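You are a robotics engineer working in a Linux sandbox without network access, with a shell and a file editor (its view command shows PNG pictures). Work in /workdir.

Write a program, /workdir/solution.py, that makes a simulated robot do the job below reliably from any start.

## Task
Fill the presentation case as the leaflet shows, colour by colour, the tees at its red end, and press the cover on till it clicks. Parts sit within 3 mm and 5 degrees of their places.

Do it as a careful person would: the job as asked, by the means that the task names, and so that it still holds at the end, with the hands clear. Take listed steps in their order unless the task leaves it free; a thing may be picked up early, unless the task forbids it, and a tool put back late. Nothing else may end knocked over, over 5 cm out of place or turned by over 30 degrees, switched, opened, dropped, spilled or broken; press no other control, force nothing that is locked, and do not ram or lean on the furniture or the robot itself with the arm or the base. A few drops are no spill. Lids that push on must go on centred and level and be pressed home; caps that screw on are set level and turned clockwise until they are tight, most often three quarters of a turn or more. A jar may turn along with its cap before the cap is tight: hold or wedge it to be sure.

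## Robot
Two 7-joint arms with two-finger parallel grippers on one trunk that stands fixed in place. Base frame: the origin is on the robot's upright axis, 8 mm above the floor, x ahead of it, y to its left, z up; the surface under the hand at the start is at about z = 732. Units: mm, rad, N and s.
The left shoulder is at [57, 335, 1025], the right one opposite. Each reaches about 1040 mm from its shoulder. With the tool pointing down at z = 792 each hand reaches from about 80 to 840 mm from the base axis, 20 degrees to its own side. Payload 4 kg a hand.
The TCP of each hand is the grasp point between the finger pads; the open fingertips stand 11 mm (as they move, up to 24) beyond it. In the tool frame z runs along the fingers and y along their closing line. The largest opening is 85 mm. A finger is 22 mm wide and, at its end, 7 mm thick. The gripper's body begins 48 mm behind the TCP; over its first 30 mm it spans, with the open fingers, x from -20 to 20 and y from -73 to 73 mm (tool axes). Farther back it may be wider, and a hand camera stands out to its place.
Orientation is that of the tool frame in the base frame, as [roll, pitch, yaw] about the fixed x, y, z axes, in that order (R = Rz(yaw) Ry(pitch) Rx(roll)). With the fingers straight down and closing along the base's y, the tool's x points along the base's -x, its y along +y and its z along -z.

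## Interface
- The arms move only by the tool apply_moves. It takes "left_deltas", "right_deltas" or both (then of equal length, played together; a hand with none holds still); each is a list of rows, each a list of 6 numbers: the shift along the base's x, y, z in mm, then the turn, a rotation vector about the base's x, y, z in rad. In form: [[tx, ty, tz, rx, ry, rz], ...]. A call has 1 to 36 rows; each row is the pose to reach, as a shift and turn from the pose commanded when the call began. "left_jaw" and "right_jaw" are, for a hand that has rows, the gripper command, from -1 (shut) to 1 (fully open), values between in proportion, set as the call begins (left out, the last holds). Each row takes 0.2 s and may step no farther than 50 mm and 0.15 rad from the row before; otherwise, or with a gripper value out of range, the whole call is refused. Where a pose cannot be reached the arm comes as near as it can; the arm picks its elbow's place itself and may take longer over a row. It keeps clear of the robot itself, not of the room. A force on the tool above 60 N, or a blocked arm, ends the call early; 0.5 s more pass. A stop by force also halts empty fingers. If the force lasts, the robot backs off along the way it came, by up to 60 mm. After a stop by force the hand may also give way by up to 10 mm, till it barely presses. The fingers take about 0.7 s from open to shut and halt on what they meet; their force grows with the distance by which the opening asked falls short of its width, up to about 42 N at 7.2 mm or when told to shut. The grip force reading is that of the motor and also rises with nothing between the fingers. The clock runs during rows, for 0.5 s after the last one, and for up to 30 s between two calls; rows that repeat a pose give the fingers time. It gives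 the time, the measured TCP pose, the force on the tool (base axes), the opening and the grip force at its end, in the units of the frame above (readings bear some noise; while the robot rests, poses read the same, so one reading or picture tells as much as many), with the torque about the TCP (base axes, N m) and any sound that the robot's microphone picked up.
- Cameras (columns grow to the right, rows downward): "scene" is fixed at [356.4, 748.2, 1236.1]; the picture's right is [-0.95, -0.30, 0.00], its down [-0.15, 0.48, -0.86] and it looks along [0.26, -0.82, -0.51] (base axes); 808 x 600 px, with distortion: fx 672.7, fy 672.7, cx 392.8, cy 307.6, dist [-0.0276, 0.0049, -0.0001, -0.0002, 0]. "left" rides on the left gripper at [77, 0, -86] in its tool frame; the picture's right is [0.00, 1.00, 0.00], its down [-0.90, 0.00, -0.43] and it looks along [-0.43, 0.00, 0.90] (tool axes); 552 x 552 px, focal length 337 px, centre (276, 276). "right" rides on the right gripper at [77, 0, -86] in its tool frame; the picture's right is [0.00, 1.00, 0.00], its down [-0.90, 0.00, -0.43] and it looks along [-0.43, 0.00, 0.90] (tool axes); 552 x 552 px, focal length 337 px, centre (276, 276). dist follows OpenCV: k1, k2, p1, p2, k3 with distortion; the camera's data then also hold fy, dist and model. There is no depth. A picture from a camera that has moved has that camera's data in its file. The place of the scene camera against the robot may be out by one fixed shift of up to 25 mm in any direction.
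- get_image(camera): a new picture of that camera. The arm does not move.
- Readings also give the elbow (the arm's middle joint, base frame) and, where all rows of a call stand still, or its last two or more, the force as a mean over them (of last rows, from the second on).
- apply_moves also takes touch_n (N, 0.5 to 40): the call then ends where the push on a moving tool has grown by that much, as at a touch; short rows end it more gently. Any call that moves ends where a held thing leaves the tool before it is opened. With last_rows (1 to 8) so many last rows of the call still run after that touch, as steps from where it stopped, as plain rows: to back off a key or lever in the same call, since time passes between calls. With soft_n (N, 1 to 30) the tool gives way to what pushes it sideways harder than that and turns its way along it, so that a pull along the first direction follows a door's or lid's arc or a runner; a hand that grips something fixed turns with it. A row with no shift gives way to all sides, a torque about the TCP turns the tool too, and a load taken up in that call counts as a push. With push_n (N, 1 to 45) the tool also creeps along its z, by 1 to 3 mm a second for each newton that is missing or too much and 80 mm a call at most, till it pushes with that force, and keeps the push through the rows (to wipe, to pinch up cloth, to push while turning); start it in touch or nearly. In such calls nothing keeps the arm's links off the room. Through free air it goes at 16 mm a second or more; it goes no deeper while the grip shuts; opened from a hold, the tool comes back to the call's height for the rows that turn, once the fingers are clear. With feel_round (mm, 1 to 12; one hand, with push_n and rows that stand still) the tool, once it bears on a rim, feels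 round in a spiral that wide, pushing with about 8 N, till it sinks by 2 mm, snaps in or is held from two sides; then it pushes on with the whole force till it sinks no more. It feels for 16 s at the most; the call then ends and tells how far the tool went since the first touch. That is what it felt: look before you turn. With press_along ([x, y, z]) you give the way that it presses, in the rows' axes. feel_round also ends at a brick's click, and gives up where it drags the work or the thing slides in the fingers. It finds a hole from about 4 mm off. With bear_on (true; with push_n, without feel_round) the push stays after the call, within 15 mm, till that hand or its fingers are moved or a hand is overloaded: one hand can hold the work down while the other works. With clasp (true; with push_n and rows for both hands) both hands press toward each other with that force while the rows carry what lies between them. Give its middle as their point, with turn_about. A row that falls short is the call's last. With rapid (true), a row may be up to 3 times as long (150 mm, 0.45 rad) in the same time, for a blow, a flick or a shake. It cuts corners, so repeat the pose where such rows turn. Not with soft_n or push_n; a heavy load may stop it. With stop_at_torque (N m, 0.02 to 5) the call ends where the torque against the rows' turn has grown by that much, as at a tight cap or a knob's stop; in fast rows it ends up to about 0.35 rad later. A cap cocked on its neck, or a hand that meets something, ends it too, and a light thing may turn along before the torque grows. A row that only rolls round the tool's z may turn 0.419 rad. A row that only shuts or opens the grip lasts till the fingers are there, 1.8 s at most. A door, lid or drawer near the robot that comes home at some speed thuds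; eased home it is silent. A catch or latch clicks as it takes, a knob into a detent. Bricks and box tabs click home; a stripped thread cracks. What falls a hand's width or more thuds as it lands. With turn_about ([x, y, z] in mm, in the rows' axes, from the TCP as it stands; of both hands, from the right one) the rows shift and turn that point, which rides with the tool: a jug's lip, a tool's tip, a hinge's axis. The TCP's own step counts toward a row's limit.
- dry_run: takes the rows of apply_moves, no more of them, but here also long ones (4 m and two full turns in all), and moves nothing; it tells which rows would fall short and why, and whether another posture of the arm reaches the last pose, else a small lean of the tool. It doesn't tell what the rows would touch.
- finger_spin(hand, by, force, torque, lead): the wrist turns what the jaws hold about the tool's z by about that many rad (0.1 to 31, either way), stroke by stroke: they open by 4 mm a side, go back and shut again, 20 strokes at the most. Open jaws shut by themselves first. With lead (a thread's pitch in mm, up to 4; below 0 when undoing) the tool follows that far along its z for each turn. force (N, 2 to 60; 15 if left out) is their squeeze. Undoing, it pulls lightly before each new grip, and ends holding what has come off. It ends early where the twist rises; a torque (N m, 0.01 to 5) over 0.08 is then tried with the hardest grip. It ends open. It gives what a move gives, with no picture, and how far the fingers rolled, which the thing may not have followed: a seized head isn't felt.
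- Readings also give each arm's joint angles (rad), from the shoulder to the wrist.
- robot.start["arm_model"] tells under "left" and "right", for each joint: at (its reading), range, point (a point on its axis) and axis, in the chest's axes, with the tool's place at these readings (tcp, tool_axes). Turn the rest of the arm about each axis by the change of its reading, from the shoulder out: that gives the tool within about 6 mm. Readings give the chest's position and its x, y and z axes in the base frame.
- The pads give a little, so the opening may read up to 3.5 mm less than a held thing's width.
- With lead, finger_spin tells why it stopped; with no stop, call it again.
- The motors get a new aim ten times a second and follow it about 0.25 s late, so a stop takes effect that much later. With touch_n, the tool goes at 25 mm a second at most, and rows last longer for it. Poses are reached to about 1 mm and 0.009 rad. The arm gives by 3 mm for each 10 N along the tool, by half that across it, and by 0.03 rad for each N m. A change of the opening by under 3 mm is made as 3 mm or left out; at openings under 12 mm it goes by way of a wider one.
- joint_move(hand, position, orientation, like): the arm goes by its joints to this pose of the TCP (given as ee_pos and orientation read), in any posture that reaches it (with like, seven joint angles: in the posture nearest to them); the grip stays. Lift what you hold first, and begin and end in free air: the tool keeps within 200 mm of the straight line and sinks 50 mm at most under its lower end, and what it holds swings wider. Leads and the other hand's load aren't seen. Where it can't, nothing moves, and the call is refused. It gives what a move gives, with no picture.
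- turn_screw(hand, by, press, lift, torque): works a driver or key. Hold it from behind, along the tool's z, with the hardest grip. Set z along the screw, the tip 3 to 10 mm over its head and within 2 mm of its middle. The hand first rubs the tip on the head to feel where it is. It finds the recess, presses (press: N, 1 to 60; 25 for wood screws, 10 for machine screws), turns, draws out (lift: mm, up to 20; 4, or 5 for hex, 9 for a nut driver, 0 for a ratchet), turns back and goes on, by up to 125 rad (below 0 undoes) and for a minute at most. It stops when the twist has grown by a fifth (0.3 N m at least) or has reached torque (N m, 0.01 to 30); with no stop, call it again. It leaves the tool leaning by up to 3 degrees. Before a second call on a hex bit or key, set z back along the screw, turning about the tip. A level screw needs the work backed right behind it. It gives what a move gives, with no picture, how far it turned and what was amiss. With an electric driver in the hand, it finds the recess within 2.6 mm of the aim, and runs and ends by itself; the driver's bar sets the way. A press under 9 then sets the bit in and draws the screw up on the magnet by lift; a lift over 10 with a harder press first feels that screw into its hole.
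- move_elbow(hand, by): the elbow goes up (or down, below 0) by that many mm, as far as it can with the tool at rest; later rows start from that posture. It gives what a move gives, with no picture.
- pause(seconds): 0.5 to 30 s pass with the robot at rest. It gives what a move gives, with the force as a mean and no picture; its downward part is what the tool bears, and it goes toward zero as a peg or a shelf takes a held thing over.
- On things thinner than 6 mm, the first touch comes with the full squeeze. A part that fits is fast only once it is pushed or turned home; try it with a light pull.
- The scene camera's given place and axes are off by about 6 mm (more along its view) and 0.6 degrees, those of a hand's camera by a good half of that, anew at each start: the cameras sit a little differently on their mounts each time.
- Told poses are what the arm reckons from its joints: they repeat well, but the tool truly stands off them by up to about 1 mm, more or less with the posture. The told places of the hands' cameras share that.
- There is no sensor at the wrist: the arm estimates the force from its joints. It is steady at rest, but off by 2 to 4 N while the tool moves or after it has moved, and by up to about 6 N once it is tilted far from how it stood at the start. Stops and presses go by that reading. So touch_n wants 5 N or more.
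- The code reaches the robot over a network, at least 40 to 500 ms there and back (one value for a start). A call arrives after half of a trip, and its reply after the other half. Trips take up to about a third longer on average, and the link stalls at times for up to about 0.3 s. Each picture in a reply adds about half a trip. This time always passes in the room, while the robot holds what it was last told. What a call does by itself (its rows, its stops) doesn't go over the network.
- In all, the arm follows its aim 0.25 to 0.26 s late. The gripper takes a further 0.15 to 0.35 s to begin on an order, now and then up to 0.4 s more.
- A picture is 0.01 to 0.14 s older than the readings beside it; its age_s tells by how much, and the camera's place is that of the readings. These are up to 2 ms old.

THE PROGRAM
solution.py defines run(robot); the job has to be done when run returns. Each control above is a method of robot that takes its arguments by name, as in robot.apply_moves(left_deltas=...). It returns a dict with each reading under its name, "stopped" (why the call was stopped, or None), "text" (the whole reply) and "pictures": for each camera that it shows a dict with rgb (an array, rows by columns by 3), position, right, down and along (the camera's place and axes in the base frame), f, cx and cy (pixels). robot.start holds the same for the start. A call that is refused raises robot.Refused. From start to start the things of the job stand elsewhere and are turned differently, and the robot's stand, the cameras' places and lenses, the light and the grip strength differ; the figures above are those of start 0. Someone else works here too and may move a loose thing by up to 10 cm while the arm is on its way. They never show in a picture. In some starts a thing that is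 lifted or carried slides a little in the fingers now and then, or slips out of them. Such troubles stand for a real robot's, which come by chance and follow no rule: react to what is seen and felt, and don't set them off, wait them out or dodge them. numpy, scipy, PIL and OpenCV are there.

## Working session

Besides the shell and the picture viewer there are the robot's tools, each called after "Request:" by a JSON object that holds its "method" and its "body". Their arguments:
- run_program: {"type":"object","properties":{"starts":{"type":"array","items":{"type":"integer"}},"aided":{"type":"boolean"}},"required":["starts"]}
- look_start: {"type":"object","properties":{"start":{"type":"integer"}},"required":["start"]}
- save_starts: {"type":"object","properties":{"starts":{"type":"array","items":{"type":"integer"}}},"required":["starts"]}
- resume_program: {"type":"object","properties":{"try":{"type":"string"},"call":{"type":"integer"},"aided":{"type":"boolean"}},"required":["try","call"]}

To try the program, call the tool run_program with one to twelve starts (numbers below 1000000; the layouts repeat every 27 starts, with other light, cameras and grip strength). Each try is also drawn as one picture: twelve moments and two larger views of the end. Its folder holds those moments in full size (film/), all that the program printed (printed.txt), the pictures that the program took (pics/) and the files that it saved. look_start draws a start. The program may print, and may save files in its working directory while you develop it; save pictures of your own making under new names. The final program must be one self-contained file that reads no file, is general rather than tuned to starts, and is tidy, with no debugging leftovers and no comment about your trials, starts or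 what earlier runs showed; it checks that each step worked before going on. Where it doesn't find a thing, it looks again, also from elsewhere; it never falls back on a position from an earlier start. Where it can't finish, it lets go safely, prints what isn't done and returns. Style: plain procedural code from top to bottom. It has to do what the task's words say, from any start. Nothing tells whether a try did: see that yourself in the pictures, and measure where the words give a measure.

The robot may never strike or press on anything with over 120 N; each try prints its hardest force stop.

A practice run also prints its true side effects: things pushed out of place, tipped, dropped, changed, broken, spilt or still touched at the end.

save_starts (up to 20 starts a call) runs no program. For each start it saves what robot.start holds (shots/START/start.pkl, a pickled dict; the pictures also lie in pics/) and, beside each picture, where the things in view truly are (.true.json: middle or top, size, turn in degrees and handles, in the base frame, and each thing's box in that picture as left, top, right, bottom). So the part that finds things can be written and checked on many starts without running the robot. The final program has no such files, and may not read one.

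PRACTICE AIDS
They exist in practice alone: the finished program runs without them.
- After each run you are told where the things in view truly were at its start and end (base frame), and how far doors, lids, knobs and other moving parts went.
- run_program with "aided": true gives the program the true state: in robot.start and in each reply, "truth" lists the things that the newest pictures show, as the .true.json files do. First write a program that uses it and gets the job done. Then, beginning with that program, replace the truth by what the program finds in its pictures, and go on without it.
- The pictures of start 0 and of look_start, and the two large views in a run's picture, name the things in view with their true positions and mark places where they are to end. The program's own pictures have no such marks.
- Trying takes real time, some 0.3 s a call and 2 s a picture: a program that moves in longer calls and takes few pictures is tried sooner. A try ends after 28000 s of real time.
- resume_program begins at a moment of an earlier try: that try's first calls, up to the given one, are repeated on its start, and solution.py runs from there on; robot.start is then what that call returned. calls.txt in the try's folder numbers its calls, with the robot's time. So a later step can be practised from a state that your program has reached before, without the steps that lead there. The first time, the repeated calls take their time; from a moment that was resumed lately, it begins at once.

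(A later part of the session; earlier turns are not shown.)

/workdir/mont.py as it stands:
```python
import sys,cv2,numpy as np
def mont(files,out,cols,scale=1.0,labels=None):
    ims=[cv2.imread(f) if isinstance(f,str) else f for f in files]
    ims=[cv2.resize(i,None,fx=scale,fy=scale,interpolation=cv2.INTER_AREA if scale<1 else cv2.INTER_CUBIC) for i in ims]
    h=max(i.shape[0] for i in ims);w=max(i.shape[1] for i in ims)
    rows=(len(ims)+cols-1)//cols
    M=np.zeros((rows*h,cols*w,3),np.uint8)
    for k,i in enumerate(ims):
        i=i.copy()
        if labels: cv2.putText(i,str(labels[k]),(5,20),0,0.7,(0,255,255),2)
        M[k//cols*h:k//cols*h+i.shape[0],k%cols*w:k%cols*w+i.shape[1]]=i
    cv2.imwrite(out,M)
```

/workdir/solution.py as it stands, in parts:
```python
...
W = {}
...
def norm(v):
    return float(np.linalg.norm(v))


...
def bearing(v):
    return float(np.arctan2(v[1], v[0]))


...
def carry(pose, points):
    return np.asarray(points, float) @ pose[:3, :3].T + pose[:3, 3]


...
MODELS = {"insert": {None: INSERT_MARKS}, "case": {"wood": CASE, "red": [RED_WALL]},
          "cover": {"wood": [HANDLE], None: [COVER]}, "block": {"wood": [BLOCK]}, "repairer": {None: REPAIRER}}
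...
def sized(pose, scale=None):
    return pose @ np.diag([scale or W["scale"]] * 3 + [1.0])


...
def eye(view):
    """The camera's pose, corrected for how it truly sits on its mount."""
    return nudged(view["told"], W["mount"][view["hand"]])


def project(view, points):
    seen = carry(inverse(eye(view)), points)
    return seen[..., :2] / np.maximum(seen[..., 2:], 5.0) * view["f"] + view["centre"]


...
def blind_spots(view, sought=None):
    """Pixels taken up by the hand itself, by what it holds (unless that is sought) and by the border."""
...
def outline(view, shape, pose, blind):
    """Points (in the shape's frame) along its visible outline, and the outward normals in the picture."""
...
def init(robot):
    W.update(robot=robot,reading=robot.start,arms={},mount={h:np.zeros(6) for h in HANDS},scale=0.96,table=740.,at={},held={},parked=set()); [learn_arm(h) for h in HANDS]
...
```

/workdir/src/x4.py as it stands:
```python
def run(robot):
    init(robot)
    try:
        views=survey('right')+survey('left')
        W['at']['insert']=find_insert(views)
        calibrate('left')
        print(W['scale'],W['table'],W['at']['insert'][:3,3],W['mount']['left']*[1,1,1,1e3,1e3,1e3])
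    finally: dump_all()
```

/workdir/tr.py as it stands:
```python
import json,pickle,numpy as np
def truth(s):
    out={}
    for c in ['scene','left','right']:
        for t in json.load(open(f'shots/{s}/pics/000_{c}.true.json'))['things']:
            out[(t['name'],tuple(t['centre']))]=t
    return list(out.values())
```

View /workdir/start0/pics/000_scene.png

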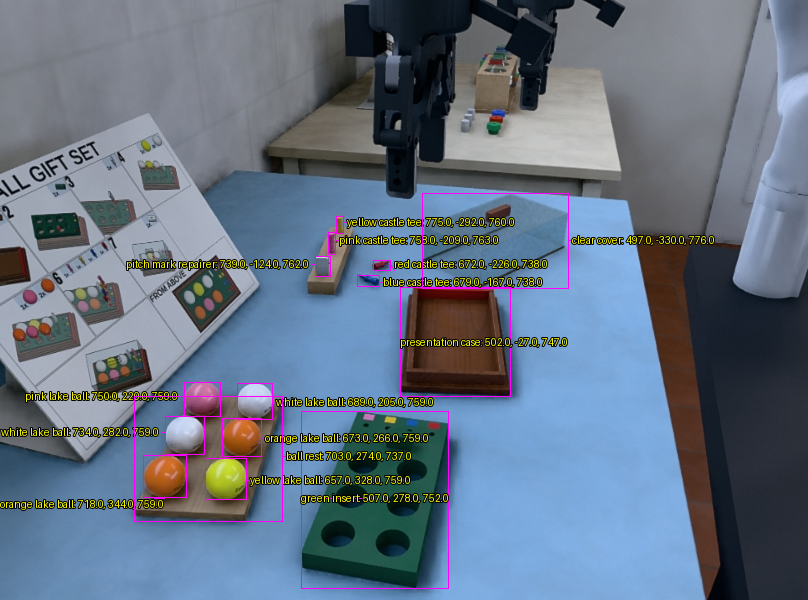

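```bash
cd /workdir && python3 -c "
from tr import *
for t in truth(0): print(t)
"; cat runs/008_start0/printed.txt | head -30; ls shots | head -50 | tr '\n' ' '
```

```text
{'name': 'presentation case', 'centre': [502.0, -27.0, 747.0], 'size': [238.0, 137.0, 29.0], 'yaw': -76.0, 'tilt': 0, 'foot_top_z': [732.0, 761.0], 'box': [260, 164, 463, 309]}
{'name': 'green insert', 'centre': [507.0, 278.0, 752.0], 'size': [207.0, 106.0, 41.0], 'yaw': -84.0, 'tilt': 0, 'foot_top_z': [732.0, 773.0], 'box': [508, 208, 552, 294]}
{'name': 'white lake ball', 'centre': [734.0, 282.0, 759.0], 'size': [41.0, 41.0, 41.0], 'yaw': 87.0, 'tilt': 32, 'foot_top_z': [730.0, 788.0], 'box': [538, 377, 552, 405]}
{'name': 'yellow lake ball', 'centre': [657.0, 328.0, 759.0], 'size': [41.0, 41.0, 41.0], 'yaw': 86.0, 'tilt': 20, 'foot_top_z': [731.0, 787.0]}
{'name': 'white lake ball', 'centre': [689.0, 205.0, 759.0], 'size': [41.0, 41.0, 41.0], 'yaw': 87.0, 'tilt': 26, 'foot_top_z': [729.0, 789.0], 'box': [496, 353, 531, 383]}
{'name': 'orange lake ball', 'centre': [673.0, 266.0, 759.0], 'size': [41.0, 41.0, 41.0], 'yaw': 87.0, 'tilt': 23, 'foot_top_z': [731.0, 787.0], 'box': [541, 345, 552, 371]}
{'name': 'pink lake ball', 'centre': [750.0, 220.0, 759.0], 'size': [41.0, 41.0, 41.0], 'yaw': 84.0, 'tilt': 35, 'foot_top_z': [729.0, 790.0], 'box': [495, 385, 528, 414]}
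{'name': 'orange lake ball', 'centre': [718.0, 344.0, 759.0], 'size': [41.0, 41.0, 41.0], 'yaw': 89.0, 'tilt': 31, 'foot_top_z': [729.0, 790.0]}
{'name': 'pitch mark repairer', 'centre': [739.0, -124.0, 762.0], 'size': [7.0, 21.0, 52.0], 'yaw': -78.0, 'tilt': 0, 'foot_top_z': [736.0, 788.0], 'box': [283, 388, 290, 414]}
{'name': 'red castle tee', 'centre': [672.0, -226.0, 738.0], 'size': [12.0, 11.0, 37.0], 'yaw': 151.0, 'tilt': 90, 'foot_top_z': [732.0, 743.0], 'box': [207, 345, 231, 359]}
{'name': 'blue castle tee', 'centre': [679.0, -167.0, 738.0], 'size': [12.0, 11.0, 42.0], 'yaw': -112.0, 'tilt': 90, 'foot_top_z': [732.0, 743.0], 'box': [253, 341, 267, 365]}
{'name': 'yellow castle tee', 'centre': [775.0, -292.0, 760.0], 'size': [12.0, 11.0, 48.0], 'yaw': -78.0, 'tilt': 0, 'foot_top_z': [736.0, 784.0], 'box': [170, 408, 183, 429]}
{'name': 'pink castle tee', 'centre': [758.0, -209.0, 763.0], 'size': [12.0, 11.0, 54.0], 'yaw': -78.0, 'tilt': 0, 'foot_top_z': [736.0, 790.0], 'box': [224, 399, 235, 423]}
{'name': 'clear cover', 'centre': [497.0, -330.0, 776.0], 'size': [231.0, 131.0, 88.0], 'yaw': -121.0, 'tilt': 0, 'foot_top_z': [732.0, 820.0], 'box': [0, 140, 231, 343]}
{'name': 'ball rest', 'centre': [703.0, 274.0, 737.0], 'size': [187.0, 111.0, 10.0], 'yaw': -76.0, 'tilt': 0, 'foot_top_z': [732.0, 742.0], 'box': [481, 334, 552, 405]}
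[0. 0. 0.] 0.0 0 err [-0.1  0.  -0.1] [0. 0. 0.] cam [ 76.48   0.46 -85.55] obj [ 0.36  0.01 -0.47] 0.7
[0.3 0.  0. ] 0.0 0 err [-0.4  0.  -0.1] [0. 0. 0.] cam [ 76.48   0.46 -85.55] obj [ 0.37  0.04 -0.5 ] 0.7
[0.3 0.  0. ] 0.0 0 err [ 0.5  0.5 -0.3] [-1.   1.8  0. ] cam [ 77.05   0.56 -85.8 ] obj [ 0.21  0.11 -0.26] 0.8
[0.3 0.  0. ] 0.0 0 err [ 0.1  0.4 -0.4] [0. 0. 0.] cam [ 76.74   0.6  -86.05] obj [ 0.26  0.14 -0.27] 0.8
[-0.3  0.   0. ] 0.0 0 err [ 0.4  0.5 -0.4] [0. 0. 0.] cam [ 76.79   0.51 -86.05] obj [ 0.25  0.12 -0.27] 0.7
[-0.3  0.   0. ] 0.0 0 err [ 0.7  0.5 -0.4] [0. 0. 0.] cam [ 76.79   0.51 -86.05] obj [ 0.25  0.12 -0.26] 0.8
[0.  0.5 0. ] 0.0 0 err [ 0.1  1.  -0.1] [-1.   1.8  0. ] cam [ 76.47   0.36 -85.4 ] obj [ 0.44  0.17 -0.52] 1.0
[ 0.  -0.5  0. ] 0.0 0 err [-0.4  0.2  0. ] [ 1.8  1.  -0. ] cam [ 76.48   0.63 -85.65] obj [ 0.42  0.3  -0.33] 0.9
[0. 0. 0.] 0.0 3 err [-0.3  0.3  0. ] [0. 0. 0.] cam [ 76.61   0.42 -85.65] obj [ 0.37  0.2  -0.33] 0.8
[0. 0. 0.] 2.0 0 err [-0.3  0.3  0. ] [-0. -0. -2.] cam [ 76.61   0.42 -85.65] obj [ 0.37  0.23 -0.33] 0.9
[0. 0. 0.] 2.0 0 err [-0.3  0.1  0. ] [9.  2.7 4. ] cam [ 76.66   0.57 -85.5 ] obj [ 0.1   0.25 -0.59] 0.6
[0. 0. 0.] 2.0 0 err [-0.3  0.2  0. ] [9.  2.7 2. ] cam [ 76.8    0.53 -85.5 ] obj [ 0.04  0.19 -0.57] 0.7
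[0. 0. 0.] -2.0 0 err [-0.3  0.2  0. ] [9.  2.7 4. ] cam [ 76.8    0.53 -85.5 ] obj [ 0.05  0.19 -0.55] 0.7
[0. 0. 0.] -2.0 0 err [-0.3  0.2  0. ] [9.  2.7 6. ] cam [ 76.8    0.53 -85.5 ] obj [ 0.04  0.19 -0.57] 0.6
[ 0.  0. -5.] 0.0 0 err [-0.2  1.2 -0.2] [8.9 4.9 5. ] cam [ 76.97   0.54 -85.64] obj [ 0.12  0.25 -0.52] 1.0
[0. 0. 0.] 0.0 0 err [-0.1  1.1  0. ] [8.  4.4 6. ] cam [ 76.97   0.53 -85.64] obj [ 0.15  0.25 -0.44] 0.9
[ 0.  0. -5.] 0.0 0 err [0.  0.6 0.1] [9.8 5.4 5. ] cam [ 76.75   0.62 -85.54] obj [ 0.33  0.26 -0.43] 0.5
[ 0.  0. -5.] 0.0 3 err [ 0.1  0.7 -0.2] [8.  4.4 6. ] cam [ 76.61   0.56 -85.65] obj [ 0.23  0.26 -0.43] 0.7
[ 0.  0. 30.] 0.0 1 err [-0.1  0.8  0.4] [9.  2.7 6. ] cam [ 76.54   0.39 -85.5 ] obj [ 0.39  0.21 -0.36] 0.5
[0. 0. 0.] 0.0 0 err [-0.3  0.7 -0.1] [8.  4.4 6. ] cam [ 76.57   0.43 -85.55] obj [ 0.38  0.23 -0.38] 0.5
[20.  0.  0.] 0.0 1 err [-0.2  0.5 -0.5] [8.9 4.9 5. ] cam [ 76.57   0.43 -85.45] obj [ 0.39  0.04 -0.56] 0.7
[ 0. 20.  0.] 0.0 1 err [-0.2  0.4 -0.1] [8.  4.4 7. ] cam [ 76.87   0.78 -85.34] obj [ 0.12  0.2  -0.52] 0.8
[0. 0. 0.] 0.0 0 err [-0.1  0.2 -0.1] [8.  4.4 7. ] cam [ 76.91   0.92 -85.34] obj [ 0.08  0.25 -0.49] 0.8
[  0. -20.   0.] 0.0 4 err [-0.1  0.3  0.1] [8.  4.4 7. ] cam [ 76.92   0.7  -85.54] obj [ 0.31  0.18 -0.35] 0.7
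[  0.   0. -20.] 0.0 0 err [-0.7  0.  -0.6] [8.9 4.9 7. ] cam [ 76.56   0.81 -85.94] obj [ 0.49  0.21 -0.24] 0.6
[ 0.  0. -5.] 0.0 0 err [0.1 0.7 0. ] [8.9 4.9 7. ] cam [ 76.65   0.86 -85.74] obj [ 0.32  0.34 -0.33] 1.2
0 1 10 11 12 13 14 15 16 17 18 19 2 20 21 22 23 24 25 26 27 28 29 3 30 4 5 54 6 7 8 9 
```

```bash
cd /workdir && cat src/[a-g]_*.py src/dev.py src/x4.py > solution.py
```

```text
(no output)
```

Request:
{"method": "run_program", "body": {"starts": [1,2,3,4], "aided": true}}

```text
start 1: the program crashed; ended at 23 s after 16 calls; force stops 0; side effects: none; picture: runs/009_start1/film.png
truly, at the start (base frame, mm): presentation case middle [462.0, -91.0, 764.0], turned 155.0 degrees; green insert middle [420.0, 186.0, 770.0], turned -40.0 degrees; white lake ball middle [766.0, 216.0, 776.0], turned 85.0 degrees; yellow lake ball middle [688.0, 265.0, 776.0], turned 81.0 degrees; white lake ball middle [716.0, 138.0, 776.0], turned 90.0 degrees; orange lake ball middle [702.0, 202.0, 776.0], turned 85.0 degrees; pink lake ball middle [780.0, 153.0, 776.0], turned 80.0 degrees; orange lake ball middle [751.0, 280.0, 776.0], turned 90.0 degrees; pitch mark repairer middle [762.0, -224.0, 780.0], turned -101.0 degrees; red castle tee middle [603.0, -265.0, 755.0], turned 23.0 degrees; blue castle tee middle [657.0, -261.0, 755.0], turned 141.0 degrees; yellow castle tee middle [729.0, -397.0, 778.0], turned -101.0 degrees; pink castle tee middle [745.0, -311.0, 781.0], turned -101.0 degrees; clear cover middle [388.0, -339.0, 794.0], turned 157.0 degrees; ball rest middle [734.0, 209.0, 754.0], turned -77.0 degrees
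truly, at the end (base frame, mm): presentation case middle [462.0, -91.0, 764.0], turned 155.0 degrees; green insert middle [420.0, 186.0, 770.0], turned -40.0 degrees; white lake ball middle [766.0, 216.0, 776.0], turned 85.0 degrees; yellow lake ball middle [688.0, 265.0, 776.0], turned 81.0 degrees; white lake ball middle [716.0, 138.0, 776.0], turned 90.0 degrees; orange lake ball middle [702.0, 202.0, 776.0], turned 85.0 degrees; pink lake ball middle [780.0, 153.0, 776.0], turned 80.0 degrees; orange lake ball middle [751.0, 280.0, 776.0], turned 90.0 degrees; pitch mark repairer middle [762.0, -224.0, 780.0], turned -101.0 degrees; red castle tee middle [603.0, -265.0, 755.0], turned 23.0 degrees; blue castle tee middle [657.0, -261.0, 755.0], turned 141.0 degrees; yellow castle tee middle [729.0, -397.0, 778.0], turned -101.0 degrees; pink castle tee middle [745.0, -311.0, 781.0], turned -101.0 degrees; clear cover middle [388.0, -339.0, 794.0], turned 157.0 degrees; ball rest middle [734.0, 209.0, 754.0], turned -77.0 degrees
Traceback (most recent call last):
  File "solution.py", line 880, in run
    calibrate('left')
    ~~~~~~~~~^^^^^^^^
  File "solution.py", line 816, in calibrate
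    raise RuntimeError("the insert is not where it was")
RuntimeError: the insert is not where it was

start 2: the program ran to its end; ended at 51 s after 26 calls; force stops 0; side effects: none; picture: runs/009_start2/film.png
truly, at the start (base frame, mm): presentation case middle [530.0, 79.0, 758.0], turned -175.0 degrees; green insert middle [409.0, 259.0, 764.0], turned 10.0 degrees; white lake ball middle [737.0, 351.0, 771.0], turned 70.0 degrees; yellow lake ball middle [675.0, 418.0, 771.0], turned 63.0 degrees; white lake ball middle [669.0, 290.0, 771.0], turned 76.0 degrees; orange lake ball middle [672.0, 354.0, 771.0], turned 70.0 degrees; pink lake ball middle [735.0, 287.0, 771.0], turned 63.0 degrees; orange lake ball middle [740.0, 415.0, 771.0], turned 76.0 degrees; pitch mark repairer middle [733.0, -93.0, 774.0], turned -93.0 degrees; red castle tee middle [651.0, -138.0, 749.0], turned 155.0 degrees; blue castle tee middle [729.0, 23.0, 749.0], turned -53.0 degrees; yellow castle tee middle [723.0, -270.0, 772.0], turned -93.0 degrees; pink castle tee middle [728.0, -182.0, 775.0], turned -93.0 degrees; clear cover middle [494.0, -211.0, 788.0], turned 59.0 degrees; ball rest middle [705.0, 352.0, 748.0], turned -92.0 degrees; tee block middle [728.0, -182.0, 755.0], turned -93.0 degrees
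truly, at the end (base frame, mm): presentation case middle [530.0, 79.0, 758.0], turned -175.0 degrees; green insert middle [409.0, 259.0, 764.0], turned 10.0 degrees; white lake ball middle [737.0, 351.0, 771.0], turned 70.0 degrees; yellow lake ball middle [675.0, 418.0, 771.0], turned 63.0 degrees; white lake ball middle [669.0, 290.0, 771.0], turned 76.0 degrees; orange lake ball middle [672.0, 354.0, 771.0], turned 70.0 degrees; pink lake ball middle [735.0, 287.0, 771.0], turned 63.0 degrees; orange lake ball middle [740.0, 415.0, 771.0], turned 76.0 degrees; red castle tee middle [651.0, -138.0, 749.0], turned 155.0 degrees; blue castle tee middle [729.0, 23.0, 749.0], turned -53.0 degrees; yellow castle tee middle [723.0, -270.0, 772.0], turned -93.0 degrees; clear cover middle [494.0, -211.0, 788.0], turned 59.0 degrees; ball rest middle [705.0, 352.0, 748.0], turned -92.0 degrees
0.99608083677782 742.8719814756613 [408.47 258.73 764.79] [-0.55 -1.81  1.57  0.25  1.13 -4.14]

start 3: the program ran to its end; ended at 33 s after 24 calls; force stops 0; side effects: none; picture: runs/009_start3/film.png
truly, at the start (base frame, mm): presentation case middle [505.0, -58.0, 754.0], turned -115.0 degrees; green insert middle [466.0, 265.0, 760.0], turned -161.0 degrees; white lake ball middle [764.0, 259.0, 766.0], turned 60.0 degrees; yellow lake ball middle [714.0, 337.0, 766.0], turned 56.0 degrees; white lake ball middle [686.0, 211.0, 766.0], turned 64.0 degrees; orange lake ball middle [699.0, 274.0, 766.0], turned 60.0 degrees; pink lake ball middle [750.0, 197.0, 766.0], turned 65.0 degrees; orange lake ball middle [778.0, 322.0, 766.0], turned 53.0 degrees; pitch mark repairer middle [704.0, -214.0, 769.0], turned -89.0 degrees; red castle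 tee middle [785.0, -288.0, 746.0], turned -9.0 degrees; blue castle tee middle [657.0, -121.0, 746.0], turned 115.0 degrees; yellow castle tee middle [707.0, -382.0, 768.0], turned -89.0 degrees; pink castle tee middle [706.0, -299.0, 770.0], turned -89.0 degrees; clear cover middle [436.0, -325.0, 783.0], turned -168.0 degrees; ball rest middle [732.0, 267.0, 745.0], turned -103.0 degrees; tee block middle [706.0, -298.0, 751.0], turned -89.0 degrees
truly, at the end (base frame, mm): presentation case middle [505.0, -58.0, 754.0], turned -115.0 degrees; green insert middle [466.0, 265.0, 760.0], turned -161.0 degrees; yellow lake ball middle [714.0, 337.0, 766.0], turned 56.0 degrees; white lake ball middle [686.0, 211.0, 766.0], turned 64.0 degrees; orange lake ball middle [699.0, 274.0, 766.0], turned 60.0 degrees; pitch mark repairer middle [704.0, -214.0, 769.0], turned -89.0 degrees; red castle tee middle [785.0, -288.0, 746.0], turned -9.0 degrees; blue castle tee middle [657.0, -121.0, 746.0], turned 115.0 degrees; yellow castle tee middle [707.0, -382.0, 768.0], turned -89.0 degrees; pink castle tee middle [706.0, -299.0, 770.0], turned -89.0 degrees; clear cover middle [436.0, -325.0, 783.0], turned -168.0 degrees; ball rest middle [732.0, 267.0, 745.0], turned -103.0 degrees; tee block middle [706.0, -298.0, 751.0], turned -89.0 degrees
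0.9408448554677443 740.1761561564069 [466.24 264.81 760.87] [ 3.42  3.07  1.79 -1.91 -4.37 -4.27]

start 4: the program ran to its end; ended at 32 s after 24 calls; force stops 0; side effects: none; picture: runs/009_start4/film.png
truly, at the start (base frame, mm): presentation case middle [521.0, -55.0, 761.0], turned -119.0 degrees; green insert middle [475.0, 174.0, 767.0], turned -7.0 degrees; white lake ball middle [786.0, 200.0, 774.0], turned 69.0 degrees; yellow lake ball middle [722.0, 271.0, 774.0], turned 70.0 degrees; white lake ball middle [715.0, 136.0, 774.0], turned 68.0 degrees; orange lake ball middle [719.0, 203.0, 774.0], turned 69.0 degrees; pink lake ball middle [782.0, 132.0, 774.0], turned 70.0 degrees; orange lake ball middle [789.0, 267.0, 774.0], turned 68.0 degrees; pitch mark repairer middle [720.0, -216.0, 777.0], turned -95.0 degrees; red castle tee middle [751.0, -303.0, 752.0], turned 7.0 degrees; blue castle tee middle [732.0, -155.0, 752.0], turned 0.0 degrees; yellow castle tee middle [706.0, -394.0, 775.0], turned -95.0 degrees; pink castle tee middle [713.0, -306.0, 778.0], turned -95.0 degrees; clear cover middle [541.0, -362.0, 792.0], turned -67.0 degrees; tee block middle [713.0, -305.0, 758.0], turned -95.0 degrees; ball rest middle [752.0, 202.0, 751.0], turned -93.0 degrees
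truly, at the end (base frame, mm): presentation case middle [521.0, -55.0, 761.0], turned -119.0 degrees; green insert middle [475.0, 174.0, 767.0], turned -7.0 degrees; white lake ball middle [786.0, 200.0, 774.0], turned 69.0 degrees; yellow lake ball middle [722.0, 271.0, 774.0], turned 70.0 degrees; white lake ball middle [715.0, 136.0, 774.0], turned 68.0 degrees; orange lake ball middle [719.0, 203.0, 774.0], turned 69.0 degrees; orange lake ball middle [789.0, 267.0, 774.0], turned 68.0 degrees; pitch mark repairer middle [720.0, -216.0, 777.0], turned -95.0 degrees; red castle tee middle [751.0, -303.0, 752.0], turned 7.0 degrees; blue castle tee middle [732.0, -155.0, 752.0], turned 0.0 degrees; yellow castle tee middle [706.0, -394.0, 775.0], turned -95.0 degrees; pink castle tee middle [713.0, -306.0, 778.0], turned -95.0 degrees; clear cover middle [541.0, -362.0, 792.0], turned -67.0 degrees; ball rest middle [752.0, 202.0, 751.0], turned -93.0 degrees; tee block middle [713.0, -305.0, 758.0], turned -95.0 degrees
0.9990108883902424 745.9854637664376 [475.07 173.55 767.96] [-2.12 -1.   -3.76  0.84 -4.97 -1.64]
```

```bash
cd /workdir; for d in $(ls -d runs/* | tail -4); do echo $d; cat $d/printed.txt | cut -c1-300; tail -1 $d/calls.txt | cut -c1-200; done
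```

```text
runs/009_start1
Traceback (most recent call last):
  File "solution.py", line 880, in run
    calibrate('left')
    ~~~~~~~~~^^^^^^^^
  File "solution.py", line 816, in calibrate
    raise RuntimeError("the insert is not where it was")
RuntimeError: the insert is not where it was
16 23.0 s get_image
runs/009_start2
0.99608083677782 742.8719814756613 [408.47 258.73 764.79] [-0.55 -1.81  1.57  0.25  1.13 -4.14]
26 50.6 s get_image
runs/009_start3
0.9408448554677443 740.1761561564069 [466.24 264.81 760.87] [ 3.42  3.07  1.79 -1.91 -4.37 -4.27]
24 33.1 s get_image
runs/009_start4
0.9990108883902424 745.9854637664376 [475.07 173.55 767.96] [-2.12 -1.   -3.76  0.84 -4.97 -1.64]
24 32.1 s get_image
```

```bash
cd /workdir && cat > dv.py <<'EOF'
from solution import *
from mont import mont
import types,glob,json,time
def load(d,state=True):
    s=int(d.split('start')[1]); 
    st=pickle.load(open(f'shots/0/start.pkl','rb')); init(types.SimpleNamespace(start=st))
    V=pickle.load(open(d+'/views.pkl','rb')); S=pickle.load(open(d+'/state.pkl','rb'))
    if state: W.update(S)
    vs=[]
    for r in V:
        v=_make_view0(r['hand'],r['picture'],r['width'],r['tool']); v['held']=r['held']; v['rec']=r; vs.append(v)
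    return vs
import solution; _make_view0=solution._make_view
def truths(vs):
    T={}
    for v in vs:
        t=v['rec']['truth'] or []
        if isinstance(t,dict): t=t.get('things',[])
        for x in t:
            k=x['name']
            if 'ball' in k and 'rest' not in k:
                for j in range(3):
                    if k+str(j) not in T or norm(np.array(T[k+str(j)]['centre'])-x['centre'])<20: k=k+str(j);break
            T[k]=x
    return T
def img(v): return np.ascontiguousarray(np.asarray(v['rec']['picture']['rgb'])[...,::-1].astype(np.uint8))
def draw(v,items,size=480,pad=15):
    """items: (name,pose) or (shape,pose)"""
    items=[(s,P) for n,P in items for s in (MODELS[n].values() if isinstance(n,str) else [n])]
    px=np.concatenate([project(v,carry(sized(P),p)) for s,P in items for p in s]); lo=np.maximum(px.min(0)-pad,0); hi=np.minimum(px.max(0)+pad,552); k=size/max((hi-lo).max(),10)
    im=cv2.warpAffine(img(v),np.array([[k,0,-lo[0]*k],[0,k,-lo[1]*k]]),(size,size),flags=cv2.INTER_CUBIC)
    for s,P in items:
        p,n=outline(v,s,sized(P),blind_spots(v,'cover') if not v['held'] else blind_spots(v,v['held'].get(v['hand'],[None])[0]))
        if len(p):
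          for q in (project(v,carry(sized(P),p))-lo)*k: cv2.circle(im,(int(round(q[0])),int(round(q[1]))),1,(0,255,0),-1)
    return im
EOF
cat > t6.py <<'EOF'
from dv import *
for s in (1,2,3,4):
    vs=load(f'runs/009_start{s}'); T=truths(vs); t=T['green insert']
    print(s,W['scale'],np.array(t['size'][:2])/[214,110],np.array(T['presentation case']['size'][:2])/[246,142],W['table'],t['foot_top_z'],W['at']['insert'][:3,3],t['centre'])
vs=load('runs/009_start1')
mont([draw(v,[('insert',v['rec']['at']['insert'])],552,600) if 'insert' in v['rec']['at'] else img(v) for v in vs],'tmp/a.png',4,0.7)
for v in vs: print(v['tool'][:3,3], v['rec']['at'].get('insert',np.eye(4))[:3,3],np.degrees(bearing(v['rec']['at'].get('insert',np.eye(4))[:3,0])))
EOF
python3 t6.py; cat runs/009_start2/calls.txt | cut -c1-100
```

```text
1 0.96 [0.99 0.99] [0.99 0.99] 740.0 [749.0, 791.0] [415.3  191.58 779.04] [420.0, 186.0, 770.0]
2 0.99608083677782 [1. 1.] [1. 1.] 742.8719814756613 [743.0, 785.0] [408.47 258.73 764.79] [409.0, 259.0, 764.0]
3 0.9408448554677443 [0.94 0.95] [0.94 0.94] 740.1761561564069 [740.0, 780.0] [466.24 264.81 760.87] [466.0, 265.0, 760.0]
4 0.9990108883902424 [1. 1.] [1. 1.] 745.9854637664376 [746.0, 788.0] [475.07 173.55 767.96] [475.0, 174.0, 767.0]
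[ 399.7 -230.3 1029.5] [0. 0. 0.] 0.0
[ 689.8 -230.  1030.8] [0. 0. 0.] 0.0
[ 400.3  229.7 1030.3] [0. 0. 0.] 0.0
[ 689.2  230.2 1028.7] [0. 0. 0.] 0.0
[391.9  97.7 953.5] [416.93 191.9  782.54] -39.816254046973945
[366.9 243.  911. ] [415.93 187.31 780.76] -39.802111288768245
[406.5 149.9 849.7] [415.3  191.58 779.04] -39.77130197251218
1 5.1 s apply_moves
2 10.7 s apply_moves
3 12.7 s apply_moves
4 14.8 s apply_moves
5 15.1 s get_image
6 17.9 s apply_moves
7 18.2 s get_image
8 21.8 s apply_moves
9 24.5 s apply_moves
10 24.8 s get_image
11 27.9 s apply_moves
12 28.2 s get_image
13 31.9 s apply_moves
14 32.2 s get_image
15 34.7 s apply_moves
16 35.0 s get_image
17 38.0 s apply_moves
18 38.3 s get_image
19 42.1 s apply_moves
20 42.5 s get_image
21 44.6 s apply_moves
22 45.0 s get_image
23 47.7 s apply_moves
24 48.1 s get_image
25 50.2 s apply_moves
26 50.6 s get_image
```

View /workdir/tmp/a.png

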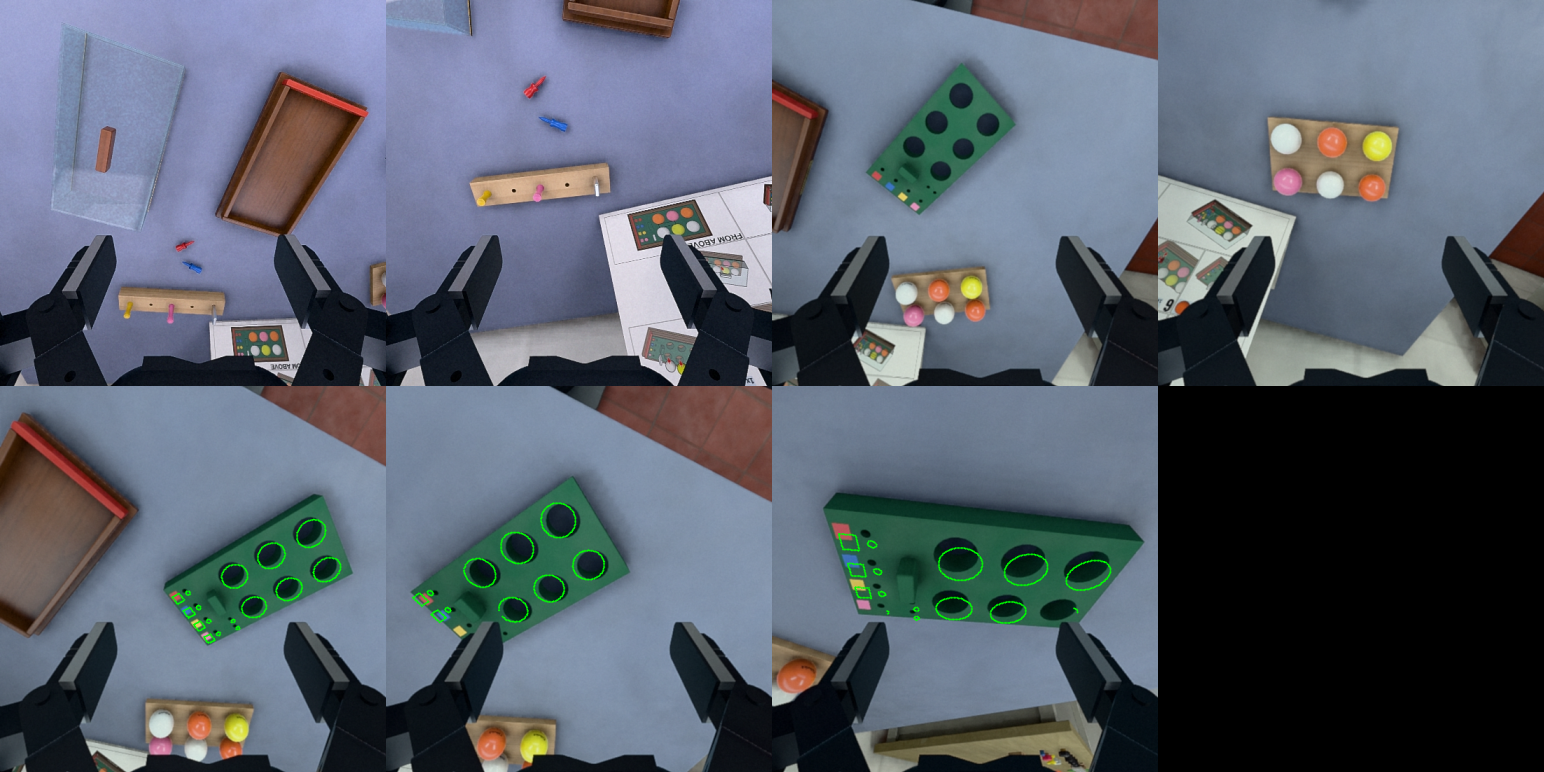

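```bash
cd /workdir && cat > t7.py <<'EOF'
from tr import *
for s in (0,27,54,1,28):
    print(s,[(t['name'].split()[0],t['centre'][:2],t['yaw'],t['tilt']) for t in truth(s) if t['name'] in('presentation case','red castle tee','blue castle tee')])
for s in range(27):
    o=[]
    for t in truth(s):
        if 'castle' in t['name'] and t['tilt']>10:
            d=np.array(t['centre'][:2])-[60,-330]; rel=(t['yaw']-np.degrees(np.arctan2(d[1],d[0]))+180)%360-180
            o.append((t['name'].split()[0],int(np.hypot(*d)),int(rel)))
    print(s,o)
EOF
python3 t7.py
```

```text
0 [('presentation', [502.0, -27.0], -76.0, 0), ('red', [672.0, -226.0], 151.0, 90), ('blue', [679.0, -167.0], -112.0, 90)]
27 [('presentation', [502.0, -27.0], -76.0, 0), ('red', [672.0, -226.0], 151.0, 90), ('blue', [679.0, -167.0], -112.0, 90)]
54 [('presentation', [502.0, -27.0], -76.0, 0), ('red', [672.0, -226.0], 151.0, 90), ('blue', [679.0, -167.0], -112.0, 90)]
1 [('presentation', [462.0, -91.0], 155.0, 0), ('red', [603.0, -265.0], 23.0, 90), ('blue', [657.0, -261.0], 141.0, 90)]
28 [('presentation', [462.0, -91.0], 155.0, 0), ('red', [603.0, -265.0], 23.0, 90), ('blue', [658.0, -260.0], 141.0, 90)]
0 [('red', 620, 141), ('blue', 640, -126)]
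1 [('red', 546, 16), ('blue', 600, 134)]
2 [('red', 621, 137), ('blue', 756, -80)]
3 [('red', 726, -12), ('blue', 632, 95)]
4 [('red', 691, 4), ('blue', 694, -14)]
5 [('red', 696, -118), ('blue', 705, 34)]
6 [('red', 717, 174), ('blue', 719, 163)]
7 [('blue', 823, 159)]
8 [('red', 582, 140), ('blue', 559, 172)]
9 []
10 [('red', 746, -25), ('blue', 764, -141)]
11 [('red', 589, 170), ('blue', 696, -17)]
12 [('red', 705, 166), ('blue', 765, -136)]
13 [('red', 655, 159), ('blue', 780, 126)]
14 [('red', 702, -6), ('blue', 652, 45)]
15 [('red', 660, -5), ('blue', 738, -157)]
16 [('red', 808, 21), ('blue', 758, -121)]
17 [('red', 768, 12), ('blue', 776, -67)]
18 [('red', 745, -28), ('blue', 722, -120)]
19 [('blue', 569, 170)]
20 [('red', 727, 175), ('blue', 538, -91)]
21 [('red', 567, 52), ('blue', 692, 66)]
22 [('red', 775, 159), ('blue', 762, -71)]
23 [('blue', 722, -7)]
24 [('red', 759, 177), ('blue', 732, -175)]
25 [('red', 586, 42), ('blue', 640, -179)]
26 [('red', 725, 171), ('blue', 568, -9)]
```

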